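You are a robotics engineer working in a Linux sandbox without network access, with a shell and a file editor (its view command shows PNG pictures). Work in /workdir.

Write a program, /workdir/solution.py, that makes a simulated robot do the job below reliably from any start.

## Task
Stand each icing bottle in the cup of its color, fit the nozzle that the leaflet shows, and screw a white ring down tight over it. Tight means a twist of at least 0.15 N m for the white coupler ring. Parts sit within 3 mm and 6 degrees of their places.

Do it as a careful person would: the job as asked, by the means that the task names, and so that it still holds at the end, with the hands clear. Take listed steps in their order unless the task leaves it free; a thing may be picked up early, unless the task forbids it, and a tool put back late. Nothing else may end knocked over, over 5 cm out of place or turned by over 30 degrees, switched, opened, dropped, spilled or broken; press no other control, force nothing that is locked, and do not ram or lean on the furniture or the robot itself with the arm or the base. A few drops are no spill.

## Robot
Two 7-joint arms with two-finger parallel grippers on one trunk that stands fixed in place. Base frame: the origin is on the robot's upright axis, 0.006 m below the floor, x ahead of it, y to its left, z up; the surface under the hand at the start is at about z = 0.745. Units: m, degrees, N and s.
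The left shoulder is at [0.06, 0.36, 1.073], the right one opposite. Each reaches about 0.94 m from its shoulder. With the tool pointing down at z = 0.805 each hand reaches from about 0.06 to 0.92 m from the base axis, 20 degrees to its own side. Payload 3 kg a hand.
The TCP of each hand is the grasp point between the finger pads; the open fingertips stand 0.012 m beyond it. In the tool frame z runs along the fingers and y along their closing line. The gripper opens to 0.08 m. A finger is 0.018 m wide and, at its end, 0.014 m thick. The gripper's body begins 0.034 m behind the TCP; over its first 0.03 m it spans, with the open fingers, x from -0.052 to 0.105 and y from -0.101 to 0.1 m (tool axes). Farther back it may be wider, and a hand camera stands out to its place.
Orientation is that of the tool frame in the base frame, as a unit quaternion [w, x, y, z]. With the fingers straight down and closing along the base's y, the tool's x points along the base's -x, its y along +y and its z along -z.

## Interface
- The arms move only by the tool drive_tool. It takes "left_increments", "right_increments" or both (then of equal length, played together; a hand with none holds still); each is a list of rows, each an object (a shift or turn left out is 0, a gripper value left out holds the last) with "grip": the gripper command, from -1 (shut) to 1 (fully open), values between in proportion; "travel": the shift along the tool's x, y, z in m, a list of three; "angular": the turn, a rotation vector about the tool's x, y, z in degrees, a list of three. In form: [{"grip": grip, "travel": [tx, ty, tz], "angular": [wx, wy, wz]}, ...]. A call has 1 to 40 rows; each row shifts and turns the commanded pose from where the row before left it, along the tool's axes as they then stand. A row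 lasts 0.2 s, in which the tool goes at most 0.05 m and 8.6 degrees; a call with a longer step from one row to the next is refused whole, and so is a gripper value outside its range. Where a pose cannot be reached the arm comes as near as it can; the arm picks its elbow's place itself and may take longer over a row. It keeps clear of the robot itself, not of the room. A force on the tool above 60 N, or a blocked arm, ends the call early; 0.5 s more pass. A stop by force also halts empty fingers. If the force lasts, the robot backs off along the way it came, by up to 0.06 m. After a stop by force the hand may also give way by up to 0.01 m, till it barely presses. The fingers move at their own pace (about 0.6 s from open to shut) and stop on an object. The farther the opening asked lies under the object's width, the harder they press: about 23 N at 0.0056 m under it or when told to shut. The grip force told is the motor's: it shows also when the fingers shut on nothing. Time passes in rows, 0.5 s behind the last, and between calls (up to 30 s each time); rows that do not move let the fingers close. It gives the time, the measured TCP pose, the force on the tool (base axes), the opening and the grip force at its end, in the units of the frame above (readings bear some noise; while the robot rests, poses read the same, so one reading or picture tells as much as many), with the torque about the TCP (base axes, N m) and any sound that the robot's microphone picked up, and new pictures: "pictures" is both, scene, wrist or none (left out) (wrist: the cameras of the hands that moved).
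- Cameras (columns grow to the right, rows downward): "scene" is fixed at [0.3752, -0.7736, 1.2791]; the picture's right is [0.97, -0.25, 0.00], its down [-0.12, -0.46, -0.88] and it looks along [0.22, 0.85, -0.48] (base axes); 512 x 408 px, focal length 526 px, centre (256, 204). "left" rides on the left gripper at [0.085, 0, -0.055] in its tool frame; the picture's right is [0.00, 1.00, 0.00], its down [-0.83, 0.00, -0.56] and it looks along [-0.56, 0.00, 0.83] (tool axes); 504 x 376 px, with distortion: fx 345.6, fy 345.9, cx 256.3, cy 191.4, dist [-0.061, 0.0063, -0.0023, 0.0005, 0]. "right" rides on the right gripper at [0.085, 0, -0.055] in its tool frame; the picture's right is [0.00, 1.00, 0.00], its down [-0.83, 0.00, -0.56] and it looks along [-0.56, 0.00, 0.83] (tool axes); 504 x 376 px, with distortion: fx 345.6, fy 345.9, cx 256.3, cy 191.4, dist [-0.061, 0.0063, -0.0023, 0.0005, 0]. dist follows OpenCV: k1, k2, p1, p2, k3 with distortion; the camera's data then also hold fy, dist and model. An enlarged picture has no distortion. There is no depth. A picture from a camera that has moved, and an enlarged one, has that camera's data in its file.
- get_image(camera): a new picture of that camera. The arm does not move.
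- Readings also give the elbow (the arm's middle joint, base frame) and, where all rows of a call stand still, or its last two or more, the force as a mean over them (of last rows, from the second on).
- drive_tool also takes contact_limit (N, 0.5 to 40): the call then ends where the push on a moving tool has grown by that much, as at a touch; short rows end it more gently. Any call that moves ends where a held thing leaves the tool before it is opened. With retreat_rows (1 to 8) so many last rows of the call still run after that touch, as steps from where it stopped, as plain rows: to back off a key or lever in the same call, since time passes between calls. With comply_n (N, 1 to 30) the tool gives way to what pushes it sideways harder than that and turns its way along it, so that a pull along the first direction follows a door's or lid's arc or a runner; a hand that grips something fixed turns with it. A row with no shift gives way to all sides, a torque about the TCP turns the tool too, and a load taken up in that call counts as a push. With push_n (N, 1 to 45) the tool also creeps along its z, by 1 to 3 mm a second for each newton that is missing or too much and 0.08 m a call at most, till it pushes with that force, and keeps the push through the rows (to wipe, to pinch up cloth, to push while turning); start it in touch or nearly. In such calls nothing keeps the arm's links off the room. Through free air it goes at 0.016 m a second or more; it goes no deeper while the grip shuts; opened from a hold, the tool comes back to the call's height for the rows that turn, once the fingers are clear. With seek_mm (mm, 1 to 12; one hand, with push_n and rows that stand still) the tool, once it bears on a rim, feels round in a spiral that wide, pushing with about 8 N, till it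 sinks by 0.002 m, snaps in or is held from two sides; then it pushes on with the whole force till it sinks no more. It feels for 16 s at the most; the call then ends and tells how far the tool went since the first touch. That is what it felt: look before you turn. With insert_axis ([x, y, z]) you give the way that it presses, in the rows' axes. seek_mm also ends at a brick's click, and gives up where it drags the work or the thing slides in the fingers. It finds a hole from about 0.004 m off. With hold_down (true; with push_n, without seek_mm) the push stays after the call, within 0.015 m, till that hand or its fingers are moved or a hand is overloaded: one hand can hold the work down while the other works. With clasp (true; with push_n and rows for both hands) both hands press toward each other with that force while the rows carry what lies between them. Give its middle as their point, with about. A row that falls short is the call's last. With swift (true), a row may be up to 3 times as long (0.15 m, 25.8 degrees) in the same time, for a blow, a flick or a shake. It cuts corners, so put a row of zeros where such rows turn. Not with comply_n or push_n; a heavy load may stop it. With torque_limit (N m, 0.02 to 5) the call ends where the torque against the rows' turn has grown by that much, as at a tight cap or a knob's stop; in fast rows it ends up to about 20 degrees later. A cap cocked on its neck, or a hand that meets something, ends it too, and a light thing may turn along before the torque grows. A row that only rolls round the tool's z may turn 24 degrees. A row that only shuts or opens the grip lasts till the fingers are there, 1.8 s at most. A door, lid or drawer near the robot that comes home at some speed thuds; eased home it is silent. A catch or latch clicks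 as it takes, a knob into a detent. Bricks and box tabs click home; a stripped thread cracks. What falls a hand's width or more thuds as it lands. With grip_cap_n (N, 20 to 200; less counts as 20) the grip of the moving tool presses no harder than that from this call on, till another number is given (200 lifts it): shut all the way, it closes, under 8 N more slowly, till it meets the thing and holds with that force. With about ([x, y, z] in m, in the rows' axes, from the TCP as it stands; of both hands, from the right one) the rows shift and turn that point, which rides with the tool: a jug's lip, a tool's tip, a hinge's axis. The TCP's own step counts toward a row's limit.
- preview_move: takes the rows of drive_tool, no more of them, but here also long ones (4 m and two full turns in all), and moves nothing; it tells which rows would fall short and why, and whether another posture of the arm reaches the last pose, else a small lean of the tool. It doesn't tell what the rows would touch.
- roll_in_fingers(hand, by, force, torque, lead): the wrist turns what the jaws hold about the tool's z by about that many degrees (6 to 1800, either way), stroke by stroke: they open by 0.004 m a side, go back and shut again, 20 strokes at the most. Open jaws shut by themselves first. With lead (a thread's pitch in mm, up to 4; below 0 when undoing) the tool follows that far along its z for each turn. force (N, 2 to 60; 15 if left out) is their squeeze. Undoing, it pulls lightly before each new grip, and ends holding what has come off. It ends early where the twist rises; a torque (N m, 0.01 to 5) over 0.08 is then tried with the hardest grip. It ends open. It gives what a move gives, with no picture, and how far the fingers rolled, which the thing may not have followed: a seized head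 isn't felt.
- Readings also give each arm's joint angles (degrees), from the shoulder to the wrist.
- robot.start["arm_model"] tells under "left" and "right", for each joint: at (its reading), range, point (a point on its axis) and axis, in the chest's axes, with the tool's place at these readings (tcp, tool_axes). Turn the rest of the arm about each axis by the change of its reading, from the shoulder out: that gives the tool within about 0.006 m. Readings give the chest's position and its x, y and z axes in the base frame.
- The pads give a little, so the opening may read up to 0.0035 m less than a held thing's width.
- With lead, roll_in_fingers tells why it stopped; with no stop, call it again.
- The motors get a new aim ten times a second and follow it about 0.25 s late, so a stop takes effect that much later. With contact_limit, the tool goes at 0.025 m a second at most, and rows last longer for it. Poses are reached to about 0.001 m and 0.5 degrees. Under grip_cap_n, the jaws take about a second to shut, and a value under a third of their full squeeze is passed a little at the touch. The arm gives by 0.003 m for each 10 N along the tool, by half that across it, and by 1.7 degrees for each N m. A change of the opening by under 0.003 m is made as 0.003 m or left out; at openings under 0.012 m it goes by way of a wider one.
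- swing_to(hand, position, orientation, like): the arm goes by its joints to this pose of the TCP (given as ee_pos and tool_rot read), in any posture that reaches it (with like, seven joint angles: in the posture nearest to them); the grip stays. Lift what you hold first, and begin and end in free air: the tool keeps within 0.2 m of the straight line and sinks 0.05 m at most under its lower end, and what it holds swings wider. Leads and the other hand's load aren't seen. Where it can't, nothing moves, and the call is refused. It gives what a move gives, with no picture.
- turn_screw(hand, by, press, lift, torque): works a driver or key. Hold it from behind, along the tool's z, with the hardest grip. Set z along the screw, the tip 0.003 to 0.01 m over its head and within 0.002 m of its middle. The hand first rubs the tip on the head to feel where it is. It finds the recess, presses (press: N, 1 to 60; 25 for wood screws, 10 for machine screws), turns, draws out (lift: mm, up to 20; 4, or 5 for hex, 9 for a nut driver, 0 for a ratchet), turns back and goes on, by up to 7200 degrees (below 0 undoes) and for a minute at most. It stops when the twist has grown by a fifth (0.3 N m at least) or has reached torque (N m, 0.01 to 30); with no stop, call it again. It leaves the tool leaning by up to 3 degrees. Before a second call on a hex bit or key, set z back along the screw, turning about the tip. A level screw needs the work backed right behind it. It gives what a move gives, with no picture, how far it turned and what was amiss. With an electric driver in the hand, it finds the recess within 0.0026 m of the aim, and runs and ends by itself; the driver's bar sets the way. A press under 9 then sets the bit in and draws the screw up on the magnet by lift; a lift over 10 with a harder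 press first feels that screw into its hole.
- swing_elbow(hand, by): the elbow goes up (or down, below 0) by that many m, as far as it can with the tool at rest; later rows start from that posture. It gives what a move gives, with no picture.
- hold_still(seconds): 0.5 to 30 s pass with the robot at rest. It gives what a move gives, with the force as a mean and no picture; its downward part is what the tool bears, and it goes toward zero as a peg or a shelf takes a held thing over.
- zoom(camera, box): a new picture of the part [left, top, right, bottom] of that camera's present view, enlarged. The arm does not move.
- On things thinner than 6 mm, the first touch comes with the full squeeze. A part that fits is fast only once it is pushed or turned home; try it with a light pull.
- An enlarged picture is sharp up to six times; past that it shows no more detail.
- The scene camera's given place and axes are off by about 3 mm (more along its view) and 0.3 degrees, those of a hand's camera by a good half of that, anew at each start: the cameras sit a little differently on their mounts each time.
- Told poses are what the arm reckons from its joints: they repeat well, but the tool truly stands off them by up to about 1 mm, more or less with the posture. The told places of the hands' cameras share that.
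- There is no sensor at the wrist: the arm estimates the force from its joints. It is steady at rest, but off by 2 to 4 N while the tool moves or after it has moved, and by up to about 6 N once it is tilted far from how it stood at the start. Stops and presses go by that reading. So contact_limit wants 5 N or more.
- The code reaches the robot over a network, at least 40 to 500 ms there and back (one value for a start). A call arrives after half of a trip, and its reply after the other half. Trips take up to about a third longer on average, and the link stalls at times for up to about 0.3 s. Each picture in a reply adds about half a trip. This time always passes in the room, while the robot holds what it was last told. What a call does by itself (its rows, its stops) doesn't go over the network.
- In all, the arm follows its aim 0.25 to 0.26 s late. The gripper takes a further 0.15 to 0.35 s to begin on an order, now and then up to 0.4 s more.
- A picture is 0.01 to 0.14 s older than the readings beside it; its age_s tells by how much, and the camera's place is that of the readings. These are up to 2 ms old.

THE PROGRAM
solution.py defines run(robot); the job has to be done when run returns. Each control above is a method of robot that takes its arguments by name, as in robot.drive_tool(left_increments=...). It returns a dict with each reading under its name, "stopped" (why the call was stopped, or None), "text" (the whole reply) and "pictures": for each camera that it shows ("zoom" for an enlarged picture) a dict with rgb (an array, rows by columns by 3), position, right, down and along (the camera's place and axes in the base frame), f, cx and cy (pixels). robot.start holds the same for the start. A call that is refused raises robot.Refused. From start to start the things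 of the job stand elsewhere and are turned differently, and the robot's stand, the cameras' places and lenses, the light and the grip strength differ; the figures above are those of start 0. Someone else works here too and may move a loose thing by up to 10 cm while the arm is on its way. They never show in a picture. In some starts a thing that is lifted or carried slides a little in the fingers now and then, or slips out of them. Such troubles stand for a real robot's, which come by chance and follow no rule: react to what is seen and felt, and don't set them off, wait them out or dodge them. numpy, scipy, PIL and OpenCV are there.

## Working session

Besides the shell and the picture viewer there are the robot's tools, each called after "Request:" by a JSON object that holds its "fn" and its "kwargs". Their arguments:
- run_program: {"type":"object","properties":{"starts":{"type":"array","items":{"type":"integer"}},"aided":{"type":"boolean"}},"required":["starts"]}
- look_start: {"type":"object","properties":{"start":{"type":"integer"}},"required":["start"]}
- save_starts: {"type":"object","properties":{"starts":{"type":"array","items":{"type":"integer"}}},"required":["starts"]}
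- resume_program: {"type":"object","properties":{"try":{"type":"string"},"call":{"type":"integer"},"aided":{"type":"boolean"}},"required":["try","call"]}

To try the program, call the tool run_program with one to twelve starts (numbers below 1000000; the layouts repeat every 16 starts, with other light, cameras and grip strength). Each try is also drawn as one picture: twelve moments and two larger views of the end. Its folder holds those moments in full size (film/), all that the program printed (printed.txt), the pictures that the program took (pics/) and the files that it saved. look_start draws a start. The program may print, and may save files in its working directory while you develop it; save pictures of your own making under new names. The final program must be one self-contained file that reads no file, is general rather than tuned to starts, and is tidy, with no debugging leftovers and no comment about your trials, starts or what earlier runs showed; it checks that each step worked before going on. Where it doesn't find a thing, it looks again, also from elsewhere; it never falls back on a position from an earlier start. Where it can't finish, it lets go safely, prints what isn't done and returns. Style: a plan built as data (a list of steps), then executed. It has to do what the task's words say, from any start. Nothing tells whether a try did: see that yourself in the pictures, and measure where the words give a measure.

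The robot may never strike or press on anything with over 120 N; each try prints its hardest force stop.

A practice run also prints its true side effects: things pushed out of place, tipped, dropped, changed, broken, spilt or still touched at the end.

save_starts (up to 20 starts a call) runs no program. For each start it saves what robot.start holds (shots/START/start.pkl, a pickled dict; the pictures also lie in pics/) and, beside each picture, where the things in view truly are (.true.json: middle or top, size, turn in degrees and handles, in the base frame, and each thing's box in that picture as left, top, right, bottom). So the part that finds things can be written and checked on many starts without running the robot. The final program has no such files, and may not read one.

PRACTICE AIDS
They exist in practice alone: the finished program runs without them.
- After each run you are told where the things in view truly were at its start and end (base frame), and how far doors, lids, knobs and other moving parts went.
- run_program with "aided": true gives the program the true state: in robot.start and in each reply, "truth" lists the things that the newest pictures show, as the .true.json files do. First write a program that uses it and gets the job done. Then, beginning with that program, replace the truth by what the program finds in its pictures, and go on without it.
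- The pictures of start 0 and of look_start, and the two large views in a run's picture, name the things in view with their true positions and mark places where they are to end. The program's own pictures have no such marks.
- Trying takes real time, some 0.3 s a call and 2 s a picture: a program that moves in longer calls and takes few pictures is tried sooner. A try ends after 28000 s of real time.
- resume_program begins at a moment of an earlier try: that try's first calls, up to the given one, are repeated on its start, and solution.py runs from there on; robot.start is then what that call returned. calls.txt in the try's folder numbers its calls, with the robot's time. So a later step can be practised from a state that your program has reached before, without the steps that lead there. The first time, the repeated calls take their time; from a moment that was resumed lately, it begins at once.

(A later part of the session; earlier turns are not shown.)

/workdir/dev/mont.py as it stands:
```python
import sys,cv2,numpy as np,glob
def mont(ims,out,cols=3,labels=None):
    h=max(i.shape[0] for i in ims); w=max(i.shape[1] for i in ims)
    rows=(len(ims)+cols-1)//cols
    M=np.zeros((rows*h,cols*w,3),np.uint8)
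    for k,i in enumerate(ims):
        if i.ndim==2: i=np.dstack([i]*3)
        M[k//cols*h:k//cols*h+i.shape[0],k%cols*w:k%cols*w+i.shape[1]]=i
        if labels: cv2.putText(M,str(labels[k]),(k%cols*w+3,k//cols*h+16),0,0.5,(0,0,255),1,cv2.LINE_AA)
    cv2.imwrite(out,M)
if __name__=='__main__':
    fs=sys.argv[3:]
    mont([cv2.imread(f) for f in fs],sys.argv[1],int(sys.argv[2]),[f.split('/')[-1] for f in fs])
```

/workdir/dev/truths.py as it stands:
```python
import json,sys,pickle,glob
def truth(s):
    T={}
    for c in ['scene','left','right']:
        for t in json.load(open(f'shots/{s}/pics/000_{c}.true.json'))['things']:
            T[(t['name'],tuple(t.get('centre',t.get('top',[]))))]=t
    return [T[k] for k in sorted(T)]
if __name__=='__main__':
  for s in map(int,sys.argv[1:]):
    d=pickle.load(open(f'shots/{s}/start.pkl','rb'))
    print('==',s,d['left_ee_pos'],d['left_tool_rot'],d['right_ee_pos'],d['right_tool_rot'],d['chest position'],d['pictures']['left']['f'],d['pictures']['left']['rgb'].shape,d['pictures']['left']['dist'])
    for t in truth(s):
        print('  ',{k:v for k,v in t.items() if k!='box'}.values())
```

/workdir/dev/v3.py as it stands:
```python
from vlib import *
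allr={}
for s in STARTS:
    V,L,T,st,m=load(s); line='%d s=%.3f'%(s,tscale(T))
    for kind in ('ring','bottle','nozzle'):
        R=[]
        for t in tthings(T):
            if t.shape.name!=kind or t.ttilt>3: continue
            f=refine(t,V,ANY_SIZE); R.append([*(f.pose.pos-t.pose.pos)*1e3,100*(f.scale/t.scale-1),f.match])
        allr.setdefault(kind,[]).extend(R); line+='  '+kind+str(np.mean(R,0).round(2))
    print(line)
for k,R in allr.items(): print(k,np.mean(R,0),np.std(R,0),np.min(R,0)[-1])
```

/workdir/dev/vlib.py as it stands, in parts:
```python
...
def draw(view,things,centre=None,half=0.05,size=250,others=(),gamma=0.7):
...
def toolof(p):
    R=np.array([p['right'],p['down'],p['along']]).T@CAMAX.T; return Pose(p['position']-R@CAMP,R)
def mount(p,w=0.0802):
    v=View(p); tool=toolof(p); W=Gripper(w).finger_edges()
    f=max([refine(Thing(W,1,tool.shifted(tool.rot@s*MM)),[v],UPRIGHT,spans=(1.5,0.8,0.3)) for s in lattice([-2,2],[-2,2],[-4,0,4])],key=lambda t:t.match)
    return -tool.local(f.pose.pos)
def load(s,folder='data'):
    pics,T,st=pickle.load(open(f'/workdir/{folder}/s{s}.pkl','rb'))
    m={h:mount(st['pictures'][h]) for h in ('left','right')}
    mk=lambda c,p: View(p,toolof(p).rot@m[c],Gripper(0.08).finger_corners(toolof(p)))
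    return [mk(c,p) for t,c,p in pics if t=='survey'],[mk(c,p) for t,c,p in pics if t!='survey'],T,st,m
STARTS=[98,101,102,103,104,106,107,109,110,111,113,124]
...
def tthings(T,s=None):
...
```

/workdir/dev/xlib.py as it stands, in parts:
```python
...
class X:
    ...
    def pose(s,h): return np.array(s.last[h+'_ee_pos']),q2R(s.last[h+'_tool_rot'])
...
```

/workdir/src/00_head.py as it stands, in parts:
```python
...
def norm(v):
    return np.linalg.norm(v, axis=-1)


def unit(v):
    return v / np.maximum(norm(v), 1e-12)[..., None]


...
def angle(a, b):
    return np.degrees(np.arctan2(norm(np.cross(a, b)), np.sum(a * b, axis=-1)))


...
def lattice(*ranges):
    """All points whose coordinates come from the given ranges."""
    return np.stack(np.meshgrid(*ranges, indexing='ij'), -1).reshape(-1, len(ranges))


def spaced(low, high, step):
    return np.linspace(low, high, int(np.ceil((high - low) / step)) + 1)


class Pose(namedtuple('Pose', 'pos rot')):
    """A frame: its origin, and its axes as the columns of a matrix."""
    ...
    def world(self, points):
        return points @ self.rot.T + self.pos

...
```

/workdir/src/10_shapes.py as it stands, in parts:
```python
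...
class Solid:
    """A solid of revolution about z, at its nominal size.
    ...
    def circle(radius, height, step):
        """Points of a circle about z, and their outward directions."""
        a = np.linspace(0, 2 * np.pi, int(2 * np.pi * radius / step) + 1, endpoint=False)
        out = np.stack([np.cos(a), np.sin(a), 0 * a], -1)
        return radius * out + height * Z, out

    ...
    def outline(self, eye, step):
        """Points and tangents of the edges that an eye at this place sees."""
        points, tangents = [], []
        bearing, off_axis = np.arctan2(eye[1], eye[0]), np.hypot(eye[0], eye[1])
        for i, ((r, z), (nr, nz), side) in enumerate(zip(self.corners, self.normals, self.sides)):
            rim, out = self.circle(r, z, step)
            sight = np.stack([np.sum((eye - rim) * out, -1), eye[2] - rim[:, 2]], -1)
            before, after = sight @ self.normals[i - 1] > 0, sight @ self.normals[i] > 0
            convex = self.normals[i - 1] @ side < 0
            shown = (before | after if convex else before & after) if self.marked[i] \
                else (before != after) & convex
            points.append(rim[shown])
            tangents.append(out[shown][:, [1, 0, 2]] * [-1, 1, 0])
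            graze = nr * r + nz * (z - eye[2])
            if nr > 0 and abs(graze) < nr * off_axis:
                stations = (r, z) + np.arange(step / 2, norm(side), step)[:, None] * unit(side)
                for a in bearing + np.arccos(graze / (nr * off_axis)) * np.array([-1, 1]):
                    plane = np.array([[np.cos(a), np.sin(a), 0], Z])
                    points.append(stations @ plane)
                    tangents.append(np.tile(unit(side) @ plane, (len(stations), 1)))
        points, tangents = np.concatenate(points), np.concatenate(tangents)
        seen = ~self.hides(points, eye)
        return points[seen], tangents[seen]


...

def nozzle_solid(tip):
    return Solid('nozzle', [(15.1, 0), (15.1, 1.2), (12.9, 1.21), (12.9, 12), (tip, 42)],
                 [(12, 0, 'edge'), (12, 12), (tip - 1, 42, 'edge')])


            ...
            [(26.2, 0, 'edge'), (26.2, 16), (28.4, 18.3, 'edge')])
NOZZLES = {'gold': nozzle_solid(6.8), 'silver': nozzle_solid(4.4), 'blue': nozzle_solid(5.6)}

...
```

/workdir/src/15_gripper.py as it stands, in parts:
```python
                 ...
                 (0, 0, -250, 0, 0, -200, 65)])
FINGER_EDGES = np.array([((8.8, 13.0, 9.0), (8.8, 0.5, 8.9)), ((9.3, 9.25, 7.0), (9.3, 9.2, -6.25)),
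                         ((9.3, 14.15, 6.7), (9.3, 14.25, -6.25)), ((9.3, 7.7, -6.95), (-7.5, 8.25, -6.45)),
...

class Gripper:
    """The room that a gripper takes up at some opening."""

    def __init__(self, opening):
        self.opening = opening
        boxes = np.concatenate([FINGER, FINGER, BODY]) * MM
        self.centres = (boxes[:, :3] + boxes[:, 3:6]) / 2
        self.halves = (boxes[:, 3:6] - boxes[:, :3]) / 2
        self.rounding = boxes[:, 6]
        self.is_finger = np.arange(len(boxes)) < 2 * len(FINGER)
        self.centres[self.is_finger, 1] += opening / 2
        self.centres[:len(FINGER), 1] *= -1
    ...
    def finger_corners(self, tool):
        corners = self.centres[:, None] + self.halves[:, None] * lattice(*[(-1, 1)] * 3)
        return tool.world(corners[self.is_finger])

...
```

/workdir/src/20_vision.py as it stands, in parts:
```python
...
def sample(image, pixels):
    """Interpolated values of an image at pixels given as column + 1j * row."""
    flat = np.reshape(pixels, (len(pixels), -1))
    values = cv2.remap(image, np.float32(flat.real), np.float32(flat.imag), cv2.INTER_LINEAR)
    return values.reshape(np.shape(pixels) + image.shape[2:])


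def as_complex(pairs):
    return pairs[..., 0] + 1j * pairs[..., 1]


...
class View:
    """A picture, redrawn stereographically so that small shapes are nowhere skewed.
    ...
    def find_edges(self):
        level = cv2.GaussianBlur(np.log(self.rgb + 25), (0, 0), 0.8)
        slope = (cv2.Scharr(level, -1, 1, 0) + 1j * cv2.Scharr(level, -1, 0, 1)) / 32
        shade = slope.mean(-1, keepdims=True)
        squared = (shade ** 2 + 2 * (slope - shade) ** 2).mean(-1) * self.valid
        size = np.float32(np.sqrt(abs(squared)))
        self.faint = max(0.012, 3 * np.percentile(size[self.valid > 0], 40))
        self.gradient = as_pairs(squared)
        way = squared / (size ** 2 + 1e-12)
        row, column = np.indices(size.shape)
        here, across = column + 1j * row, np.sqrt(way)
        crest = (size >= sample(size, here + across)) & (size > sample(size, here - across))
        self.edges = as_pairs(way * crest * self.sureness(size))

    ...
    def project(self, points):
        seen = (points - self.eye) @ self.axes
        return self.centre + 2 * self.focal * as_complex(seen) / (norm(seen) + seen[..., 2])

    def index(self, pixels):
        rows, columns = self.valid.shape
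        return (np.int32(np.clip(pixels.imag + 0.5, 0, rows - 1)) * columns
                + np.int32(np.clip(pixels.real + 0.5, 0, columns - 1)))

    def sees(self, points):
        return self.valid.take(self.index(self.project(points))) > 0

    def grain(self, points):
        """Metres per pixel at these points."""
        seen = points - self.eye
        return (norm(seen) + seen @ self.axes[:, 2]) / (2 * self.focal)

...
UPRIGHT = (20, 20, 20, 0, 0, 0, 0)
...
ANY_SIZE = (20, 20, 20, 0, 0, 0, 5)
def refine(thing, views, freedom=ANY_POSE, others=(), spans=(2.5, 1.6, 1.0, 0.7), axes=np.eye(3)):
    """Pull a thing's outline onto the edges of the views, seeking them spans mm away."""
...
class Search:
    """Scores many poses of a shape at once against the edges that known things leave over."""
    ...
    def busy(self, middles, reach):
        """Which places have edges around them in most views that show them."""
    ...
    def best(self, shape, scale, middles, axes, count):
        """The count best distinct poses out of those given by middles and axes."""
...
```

```bash
cd /workdir; python3 - <<'EOF'
import re
s=open('src/15_gripper.py').read()
a=s.index('FINGER_EDGES'); b=s.index('\n\n\nclass Gripper')
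s=s[:a]+'''FINGER_EDGES = np.array([((8.7, 13.0, 10.1), (8.7, 0.5, 10.0)), ((9.2, 9.25, 8.1), (9.2, 9.2, -5.15)),
                         ((9.2, 14.15, 7.8), (9.2, 14.25, -5.15)), ((9.2, 7.7, -5.85), (-7.6, 8.25, -5.35)),
                         ((9.6, 15.55, -6.1), (10.2, 18.1, -10.95))])'''+s[b:]
open('src/15_gripper.py','w').write(s)
EOF
cd dev; cat > v4.py <<'EOF'
from vlib import *
from truths import truth
st=pickle.load(open('../shots/0/start.pkl','rb')); m={h:mount(st['pictures'][h]) for h in ('left','right')}
TT=tthings(truth(0),0.954); V=[]
for f in ('003','004'):
  for tag,cam,box,p,tr in pickle.load(open(f'../runs/{f}_start0/log.pkl','rb')):
    if cam!='scene': V.append(View(p,toolof(p).rot@m[cam],Gripper(0.08).finger_corners(toolof(p))))
ims=[]
for t in TT:
    vs=sorted([v for v in V if v.sees(t.middle)],key=lambda v:v.grain(t.middle)); vs=[v for v in vs if v.grain(t.middle)<0.00045][:2]
    for v in vs:
        f=refine(t,[v],(3,3,3,0,0,0,0)); print(t.colour,t.shape.name,v.grain(t.middle)*1e3,angle(v.eye-t.middle,Z),(f.pose.pos-t.pose.pos)*1e3,f.match)
        ims.append(draw(v,[f],t.middle,half=t.shape.reach*1.05,size=375))
mont(ims[:8],'v.png',4)
EOF
python3 v4.py
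```

```text
Traceback (most recent call last):
  File "/workdir/dev/v4.py", line 4, in <module>
    TT=tthings(truth(0),0.954); V=[]
               ~~~~~^^^
  File "/workdir/dev/truths.py", line 5, in truth
    for t in json.load(open(f'shots/{s}/pics/000_{c}.true.json'))['things']:
                       ~~~~^^^^^^^^^^^^^^^^^^^^^^^^^^^^^^^^^^^^^
FileNotFoundError: [Errno 2] No such file or directory: 'shots/0/pics/000_scene.true.json'
```

View /workdir/dev/v.png

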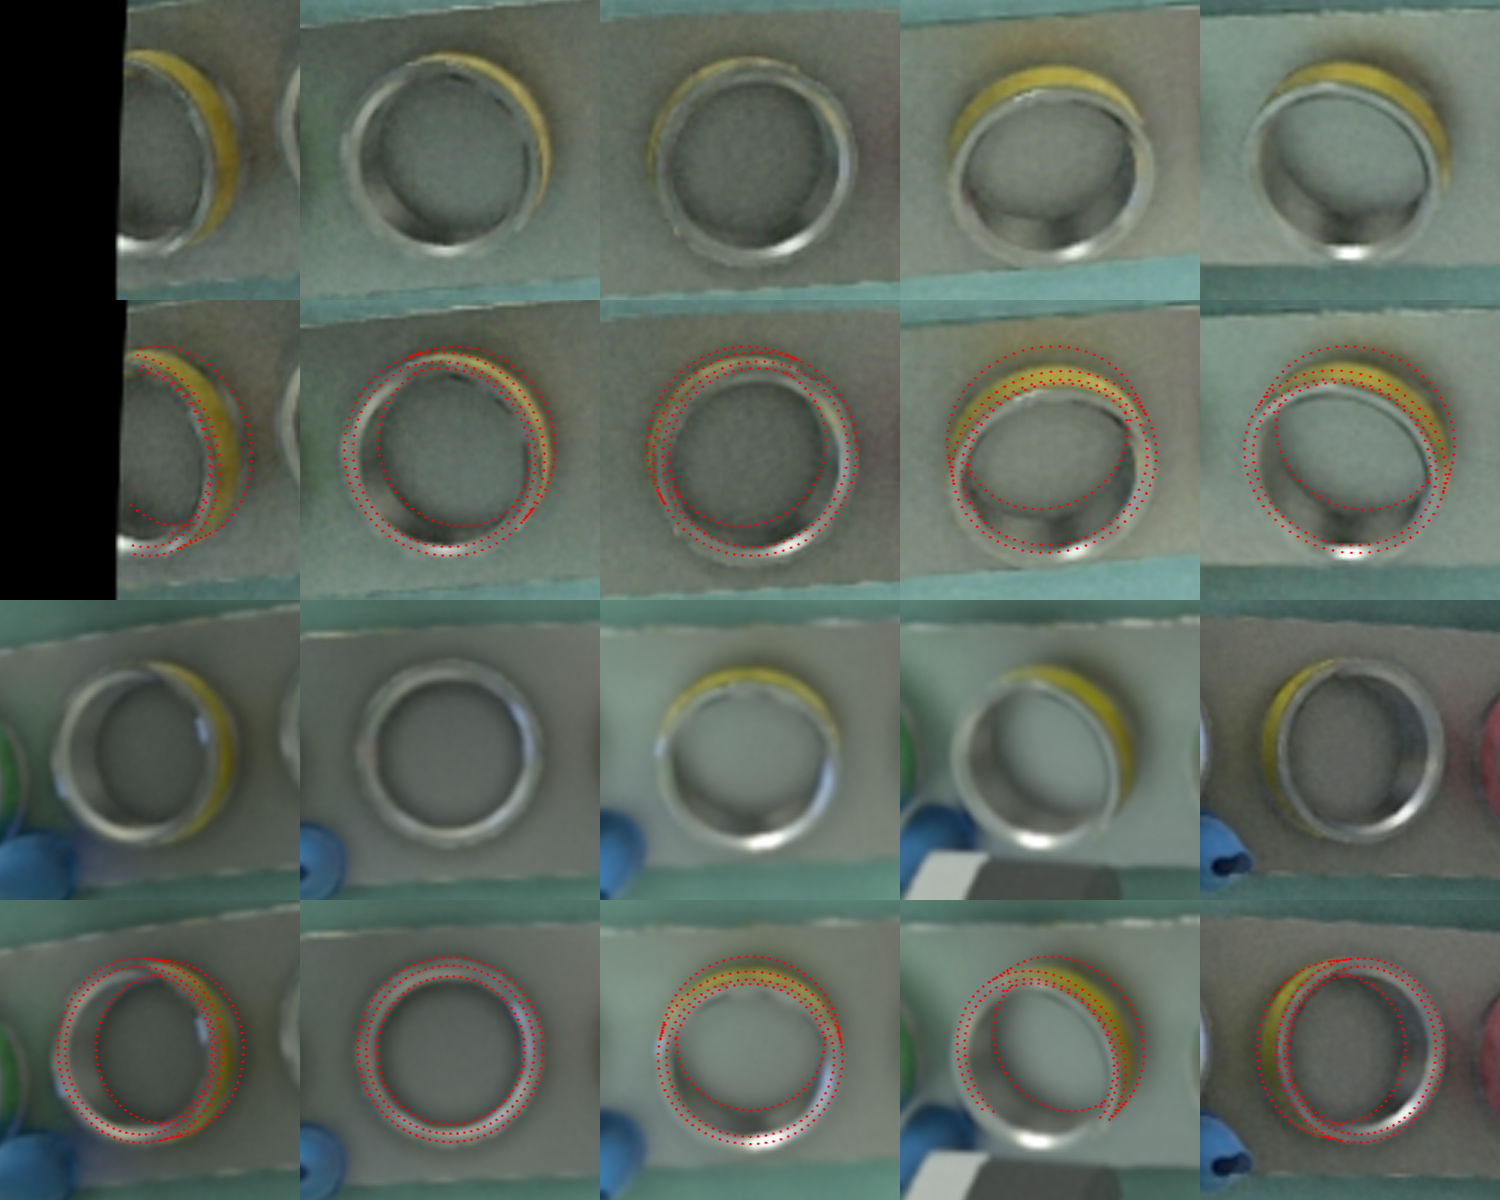

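```bash
cd /workdir/dev; sed -i "s#f'shots/#f'/workdir/shots/#" truths.py; python3 v4.py; cat > v5.py <<'EOF'
from vlib import *
acc={}
def hough(name,t,V,rmax,zlo,zhi):
    r=np.arange(2,rmax,0.25)*MM; z=np.arange(zlo,zhi,0.25)*MM; a=np.linspace(0,2*np.pi,48,endpoint=False); out=np.stack([np.cos(a),np.sin(a),0*a],-1); tan=np.cross(Z,out)
    g=lattice(z,r); P=t.pose.world((g[:,1,None,None]*out+g[:,0,None,None]*Z)*t.scale)
    for v in V:
        if not v.sees(t.skin).all(): continue
        px=v.project(P); n=1j*(v.project(P+1e-5*tan)-px); n/=abs(n)
        e=cv2.GaussianBlur(v.edges,(0,0),0.5)
        val=(as_complex(sample(e,px.ravel()[:len(px)//4*4*48].reshape(-1,192))).reshape(-1,48)*np.conj(n**2)[:len(px)//4*4]).real.mean(1)
        val=np.r_[val,np.zeros(len(px)-len(val))]
        acc.setdefault(name,[r,z,[]])[2].append(val.reshape(len(z),len(r)))
for s in STARTS[::2]:
    V,L,T,st,m=load(s); TT=tthings(T)
    rings=[refine(t,V,UPRIGHT) for t in TT if t.shape is RING]; z0=np.median([t.pose.pos[2] for t in rings]); sc=TT[0].scale
    S=Search(V,[],np.array([0.6,0,0.745])); g=lattice(spaced(0.35,0.85,3*MM),spaced(-0.45,0.45,3*MM),[z0+0.013*sc]); g=g[S.busy(g,0.035)]
    for c in S.best(CUP,sc,g,np.tile(Z,(len(g),1)),3): hough('cup',refine(c,V,LEVEL),V,36,-6,26)
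    for t in TT:
        if t.ttilt>3 or t.pose.pos[2]>z0+0.003: continue
        f=refine(t,V,UPRIGHT); f.pose=Pose(np.r_[f.pose.pos[:2],z0],np.eye(3))
        if t.shape is BOTTLE and t.colour!='pink': continue
        hough(t.shape.name if t.shape.name!='nozzle' else t.colour,f,V,t.shape.radius*1e3+4,-5,t.shape.height*1e3+8)
for k,(r,z,H) in acc.items():
    H=ndimage.gaussian_filter(np.mean(H,0),1); pk=(H==ndimage.maximum_filter(H,(17,7)))&(H>0.12)
    print(k,sorted([(round(r[j]*1e3,2).item(),round(z[i]*1e3,2).item(),round(H[i,j],2).item()) for i,j in zip(*np.nonzero(pk))],key=lambda a:-a[2])[:8])
EOF
python3 v5.py
```

```text
blue nozzle 0.1297197186256278 43.65064395137083 [-1.4437  1.3347  2.9044] 0.624650725755015
blue nozzle 0.1350862012463465 0.27506219302387225 [0.0083 0.6671 2.4596] 0.8436616722576423
gold nozzle 0.158236572866471 54.64186372620878 [ 0.5127 -0.1884  0.459 ] 0.7351932082306448
gold nozzle 0.17243326291618757 58.72503063109441 [ 1.8294 -0.5415  0.0816] 0.7364108033688397
green bottle 0.17840049831043758 0.2222489704828956 [0.2477 0.7172 0.2369] 0.914048727378376
green bottle 0.26679660478368983 74.51759004324013 [0.2712 0.8225 1.3409] 0.7134923629170158
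pink bottle 0.26560817714821017 83.55140678829211 [12.9083 -2.6709  0.7305] 0.4585130267906588
silver nozzle 0.13684839656404568 0.2219633556163549 [ 0.4511 -0.1919  3.0979] 0.9194482032296513
silver nozzle 0.17509503918300737 62.81644844334269 [ 5.0084 -2.2004 -0.5067] 0.7651287364683249
white ring 0.13699633193114683 0.44736480875440954 [ 0.2863 -0.4573  1.7993] 0.8537258449901569
white ring 0.15562526920474037 69.87145608020478 [-1.4678 -0.8486  1.4278] 0.6790240598102827
white ring 0.22159354785352572 67.11996079069654 [-1.8694 -1.7359  2.076 ] 0.6224208528887789
white ring 0.2968186393538264 79.8319117815136 [-2.6011 -4.184  -3.4735] 0.14182246218789696
yellow bottle 0.44794046244838653 69.29912518828995 [ 4.8686  1.9601 -0.2431] 0.7606224128005605
cup [(26.75, 16.5, 0.26), (28.5, 21.5, 0.26), (32.0, 8.0, 0.23), (30.75, 17.5, 0.23), (26.0, -0.25, 0.22), (21.0, 3.25, 0.22), (35.0, 1.25, 0.17), (35.75, 7.5, 0.17)]
bottle [(6.5, 87.0, 0.47), (25.0, 57.0, 0.39), (16.5, 71.5, 0.37), (15.5, 77.5, 0.33), (25.25, 4.0, 0.24), (9.25, 82.25, 0.21), (9.5, 87.25, 0.19), (12.5, 82.75, 0.18)]
gold [(5.0, 42.0, 0.34), (15.0, 1.75, 0.3), (12.25, 10.25, 0.14)]
silver [(3.25, 42.75, 0.44), (15.75, 1.75, 0.33), (12.75, 6.25, 0.21), (18.25, 15.25, 0.13)]
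blue [(15.25, 0.25, 0.33), (12.0, 15.0, 0.18), (11.25, 19.25, 0.17), (5.75, 41.75, 0.14)]
ring [(12.75, 16.25, 0.47), (21.25, 15.25, 0.46), (21.0, 0.75, 0.26), (24.75, -3.25, 0.18), (16.0, 2.25, 0.16), (17.75, 6.5, 0.14)]
```

View /workdir/dev/v.png

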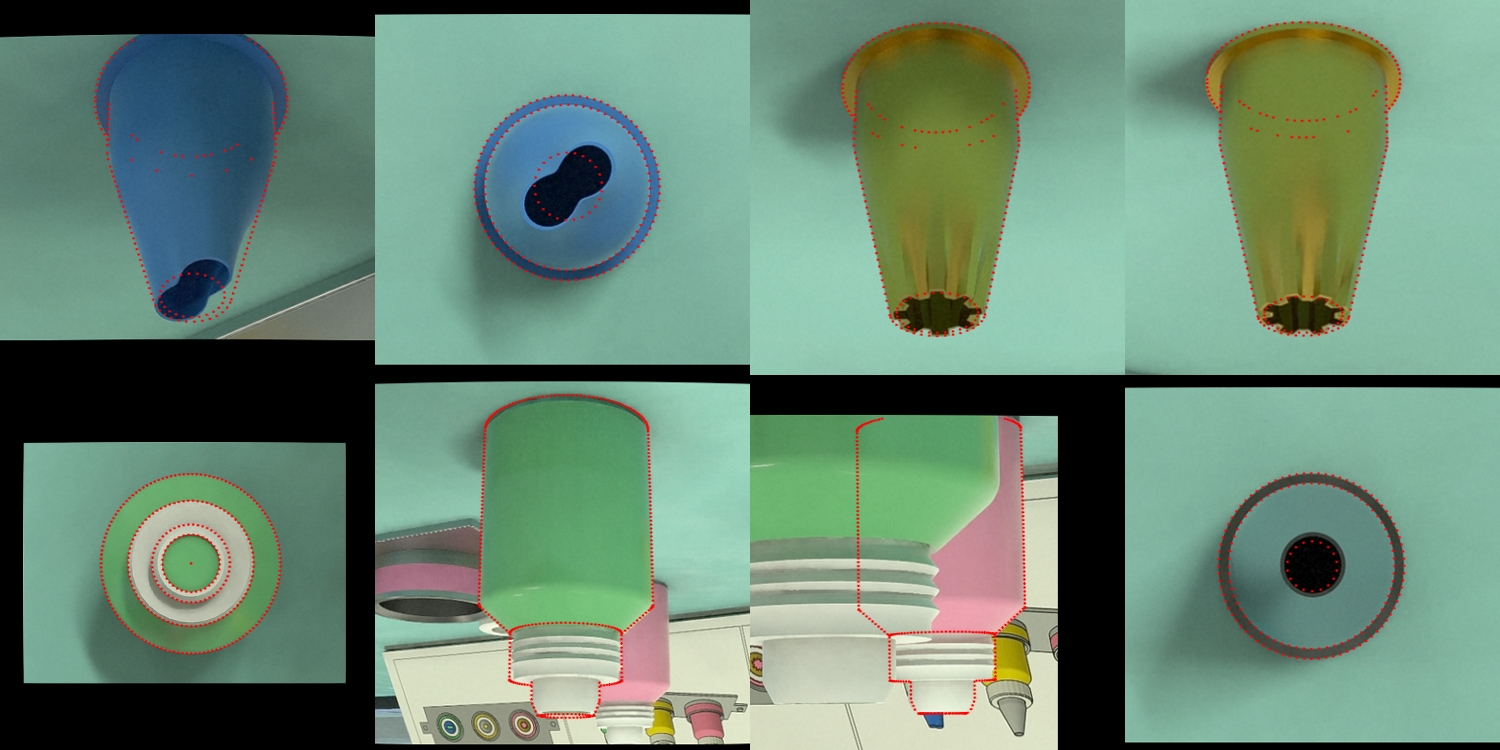

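```bash
cd /workdir; python3 - <<'EOF'
s=open('src/10_shapes.py').read()
a=s.index('def nozzle_solid'); b=s.index('NOZZLES =')
s=s[:a]+'''def nozzle_solid(tip, *mouth):
    return Solid('nozzle', [(12, 0, 'edge'), (15.1, 0.01), (15.1, 1.2), (12.9, 1.21), (12.9, 12),
                            (tip, 41.99), *mouth])


BOTTLE = Solid('bottle', [(23.5, 0), (25, 2), (25, 55), (14.9, 63, 'edge'), (15.6, 66), (15.7, 76),
                          (9.55, 76.01), (9.55, 82), (8, 85.8), (6.8, 86, 'edge')])
RING = Solid('ring', [(20.8, 0), (20.8, 16, 'edge')],
             [(16.4, 0, 'edge'), (16.4, 13), (13.4, 13.01, 'edge'), (13.4, 16, 'edge')])
CUP = Solid('cup', [(30, 0), (31.2, 5, 'edge'), (31.2, 16, 'edge'), (31, 18.3)],
            [(26.2, 0, 'edge'), (26.2, 16, 'edge'), (28.4, 18.3)])
'''+s[b:]
s=s.replace("NOZZLES = {'gold': nozzle_solid(6.8), 'silver': nozzle_solid(4.4), 'blue': nozzle_solid(5.6)}","NOZZLES = {'gold': nozzle_solid(6.8, (5.5, 42, 'edge')),\n           'silver': nozzle_solid(4.4, (3.6, 42, 'edge')),\n           'blue': nozzle_solid(5.8)}")
s=s.replace("points.append(rim[shown])","shown &= r > 0\n            points.append(rim[shown])")
open('src/10_shapes.py','w').write(s)
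s=open('src/20_vision.py').read()
s=s.replace('''        level = cv2.GaussianBlur(np.log(self.rgb + 25), (0, 0), 0.8)
        slope = (cv2.Scharr(level, -1, 1, 0) + 1j * cv2.Scharr(level, -1, 0, 1)) / 32
''','''        level = cv2.GaussianBlur(self.rgb, (0, 0), 0.7)
        slope = (cv2.Scharr(level, -1, 1, 0) + 1j * cv2.Scharr(level, -1, 0, 1)) / 32
        slope /= cv2.GaussianBlur(level, (0, 0), 6) + 25
''')
open('src/20_vision.py','w').write(s)
EOF
cd dev; python3 v3.py | tail -3; cat > v6.py <<'EOF'
from vlib import *
E='edge'
variants={'cur':CUP,
 'nobase':Solid('cup',[(26.3,0),(26.31,4.99),(31.2,5,E),(31.2,16,E),(31,18.3)],[(26.2,0,E),(26.2,16,E),(28.4,18.3)]),
 'nobase2':Solid('cup',[(26.3,0),(26.31,5.99),(31.2,6,E),(31.2,16,E),(31,19)],[(26.2,0,E),(26.2,16,E),(28.4,19)]),
 'nobase3':Solid('cup',[(26.3,0),(26.31,5.99),(31,6,E),(31,17,E),(30.5,20)],[(26.2,0,E),(26.2,17,E),(28.4,20)]),
}
R={k:[] for k in variants}
for s in STARTS:
    V,L,T,st,m=load(s); TT=tthings(T)
    rings=[refine(t,V,UPRIGHT) for t in TT if t.shape is RING]; z0=np.median([t.pose.pos[2] for t in rings]); sc=TT[0].scale
    S=Search(V,[],np.array([0.6,0,0.745])); g=lattice(spaced(0.35,0.85,3*MM),spaced(-0.45,0.45,3*MM),[z0+0.013*sc]); g=g[S.busy(g,0.035)]
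    C=sorted(S.best(CUP,sc,g,np.tile(Z,(len(g),1)),3),key=lambda t:t.pose.pos[1])
    for k,sh in variants.items():
        F=[refine(replace(c,shape=sh),V,ANY_SIZE) for c in C]
        for f in F: R[k].append([f.match,(f.pose.pos[2]-z0)/sc*1e3,f.scale/sc,norm(F[0].middle-F[2].middle)/sc*500])
for k in R: print(k,np.mean(R[k],0),np.std(R[k],0))
EOF
python3 v6.py
```

```text
ring [-0.8948  0.2338  0.0385  0.3103  0.7168] [0.7734 0.6562 0.7717 0.3271 0.0449] 0.6350387227563652
bottle [-0.7843  0.5629  1.1166 -0.4018  0.7557] [0.821  0.5896 1.0909 0.4002 0.0566] 0.614246012544452
nozzle [-0.5453  0.2758 -0.2901 -0.7421  0.5798] [0.7805 0.6748 1.1864 1.6764 0.0676] 0.39977896217578335
cur [ 0.5109  5.8048  0.9938 85.3668] [0.0439 1.3142 0.0059 1.0639]
nobase [ 0.5049  5.5433  0.9954 85.3571] [0.0424 1.0862 0.0058 1.1006]
nobase2 [ 0.4935  5.1183  0.9982 85.3874] [0.0394 1.0218 0.0056 1.0903]
nobase3 [ 0.5127  4.5436  0.9993 85.3682] [0.0426 1.02   0.0046 1.0499]
```

```bash
cd /workdir; python3 - <<'EOF'
s=open('src/10_shapes.py').read()
a=s.index('CUP = Solid'); b=s.index('NOZZLES =')
s=s[:a]+'''CUP = Solid('cup', [(26.3, 0), (26.31, 5.99), (31, 6, 'edge'), (31, 17, 'edge'), (30.6, 19.5)],
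            [(26.2, 0, 'edge'), (26.2, 17, 'edge'), (28.4, 19.5)])
'''+s[b:]
open('src/10_shapes.py','w').write(s)
s=open('src/15_gripper.py').read()
a=s.index('FINGER_EDGES'); b=s.index('\n\n\nclass Gripper')
s=s[:a]+'''FINGER_EDGES = np.array([((8.0, 13.0, 10.2), (8.0, 0.5, 10.1)), ((8.5, 9.25, 8.2), (8.5, 9.2, -5.05)),
                         ((8.5, 14.15, 7.9), (8.5, 14.25, -5.05)), ((8.5, 7.7, -5.75), (-8.3, 8.25, -5.25)),
                         ((8.9, 15.55, -6.0), (9.5, 18.1, -10.85))])'''+s[b:]
open('src/15_gripper.py','w').write(s)
EOF
cd dev; cat > v7.py <<'EOF'
from vlib import *
def zone(t,v,lo,hi):
    P=np.concatenate([Solid.circle(np.interp(z,t.shape.outer[:,1],t.shape.outer[:,0]),z,3*MM)[0] for z in spaced(lo*MM,hi*MM,3*MM)])
    P=t.pose.world(P*t.scale*[0.85,0.85,1]); P=P[(unit(v.eye-t.middle)@(P-t.middle-np.outer((P-t.middle)@t.pose.axis,t.pose.axis)).T>0)&v.sees(P)]
    return sample(v.rgb,v.project(P)) if len(P)>5 else None
im=np.full((700,1400,3),255,np.uint8); col={'pink':(200,100,255),'yellow':(0,220,220),'green':(0,200,0),'gold':(0,100,150),'silver':(0,0,255),'blue':(255,0,0),'white':(0,0,0),'neck':(128,128,128),'table':(200,200,0)}
for x in np.arange(-2,2.1,0.5):
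    for ox in (0,700): cv2.line(im,(int(ox+350+x*170),0),(int(ox+350+x*170),700),(220,220,220) if x else (100,100,100)); cv2.line(im,(0,int(350-x*170)),(1400,int(350-x*170)),(220,220,220) if x else (100,100,100))
B={}
for s in STARTS:
    V,L,T,st,m=load(s)
    for v in V:
        tab=np.median(v.rgb[v.valid>0],0); tl=np.log(tab+10)
        items=[('table',tab)]
        for t in tthings(T):
            if t.ttilt>3 or not v.sees(t.middle): continue
            for name,lo,hi in {'bottle':[(t.colour,35,58),('neck',68,76)],'nozzle':[(t.colour,8,32)],'ring':[('white',13,16)]}[t.shape.name]:
                c=zone(t,v,lo,hi)
                if c is not None: items.append((name,np.median(c,0)))
        for n,c in items:
            l=np.log(c+10); cv2.circle(im,(int(350+170*(l[0]-l[1])),int(350-170*(l[2]-l[1]))),2,col[n],-1)
            l=l-tl; cv2.circle(im,(int(1050+170*(l[0]-l[1])),int(350-170*(l[2]-l[1]))),2,col[n],-1); B.setdefault(n,[]).append(l.mean())
cv2.imwrite('v.png',im)
for k in B: print(k,np.percentile(B[k],[0,5,50,95,100]))
EOF
python3 v7.py
```

```text
table [0. 0. 0. 0. 0.]
pink [-0.2646 -0.238   0.1405  0.3393  0.4786]
neck [-0.1434  0.0818  0.3973  0.6154  0.6728]
yellow [-0.3551 -0.2869 -0.0243  0.2215  0.273 ]
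green [-0.4155 -0.3873 -0.1556  0.0531  0.1764]
blue [-0.5963 -0.5668 -0.3678 -0.2459 -0.0596]
white [0.2329 0.3717 0.5556 0.8017 1.3066]
silver [-1.008  -0.9634 -0.3099 -0.101   0.0577]
gold [-0.8865 -0.8301 -0.6214 -0.4555 -0.3759]
```

View /workdir/dev/v.png

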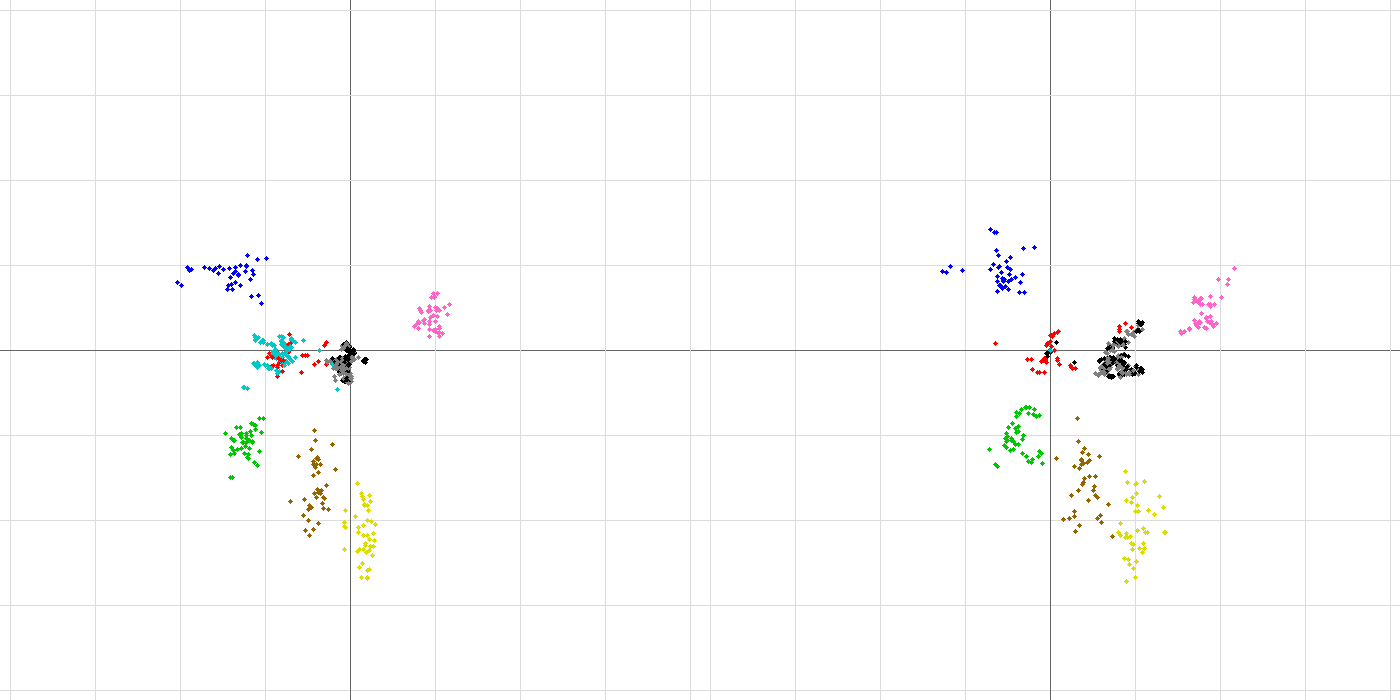

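```bash
cd /workdir/dev; cat > v8.py <<'EOF'
from vlib import *
def chroma(rgb):
    l=np.log(rgb+10); return (l[...,0]-l[...,1])+1j*(l[...,2]-l[...,1])
ims=[]
for s in STARTS:
    V,L,T,st,m=load(s); z0=np.median([t.pose.pos[2] for t in tthings(T)])
    xs,ys=np.arange(0.15,1.2,0.003),np.arange(-0.9,0.8,0.003); P=lattice(xs,ys,[z0]).reshape(len(xs),len(ys),3)
    core=(abs(P[...,0]-0.55)<0.2)&(abs(P[...,1]+0.05)<0.45)
    bare=np.zeros(P.shape[:2]); white=bare.copy(); n=bare.copy()
    for v in V:
        seen=v.sees(P); rgb=sample(cv2.GaussianBlur(v.rgb,(0,0),1),v.project(P)); tab=np.median(rgb[seen&core],0)
        like=abs(chroma(rgb)-chroma(tab))<0.16
        bare+=seen&like; n+=seen; white+=seen&~like&(abs(chroma(rgb)+0.02+0.08j)<0.25)&(rgb.mean(-1)>0.95*tab.mean())
    im=np.uint8(np.dstack([white/np.maximum(n,1),np.maximum(bare>0,0)*0.5+0.3*bare/np.maximum(n,1),white/np.maximum(n,1)+0.3*(n==0)])*255)
    for y in (0.5,-0.64): im[:,int((y+0.9)/0.003)]=255
    ims.append(cv2.resize(im[::-1,::-1],None,fx=0.66,fy=0.66,interpolation=cv2.INTER_AREA))
mont(ims,'v.png',4,STARTS)
EOF
python3 v8.py
```

```text
(no output)
```

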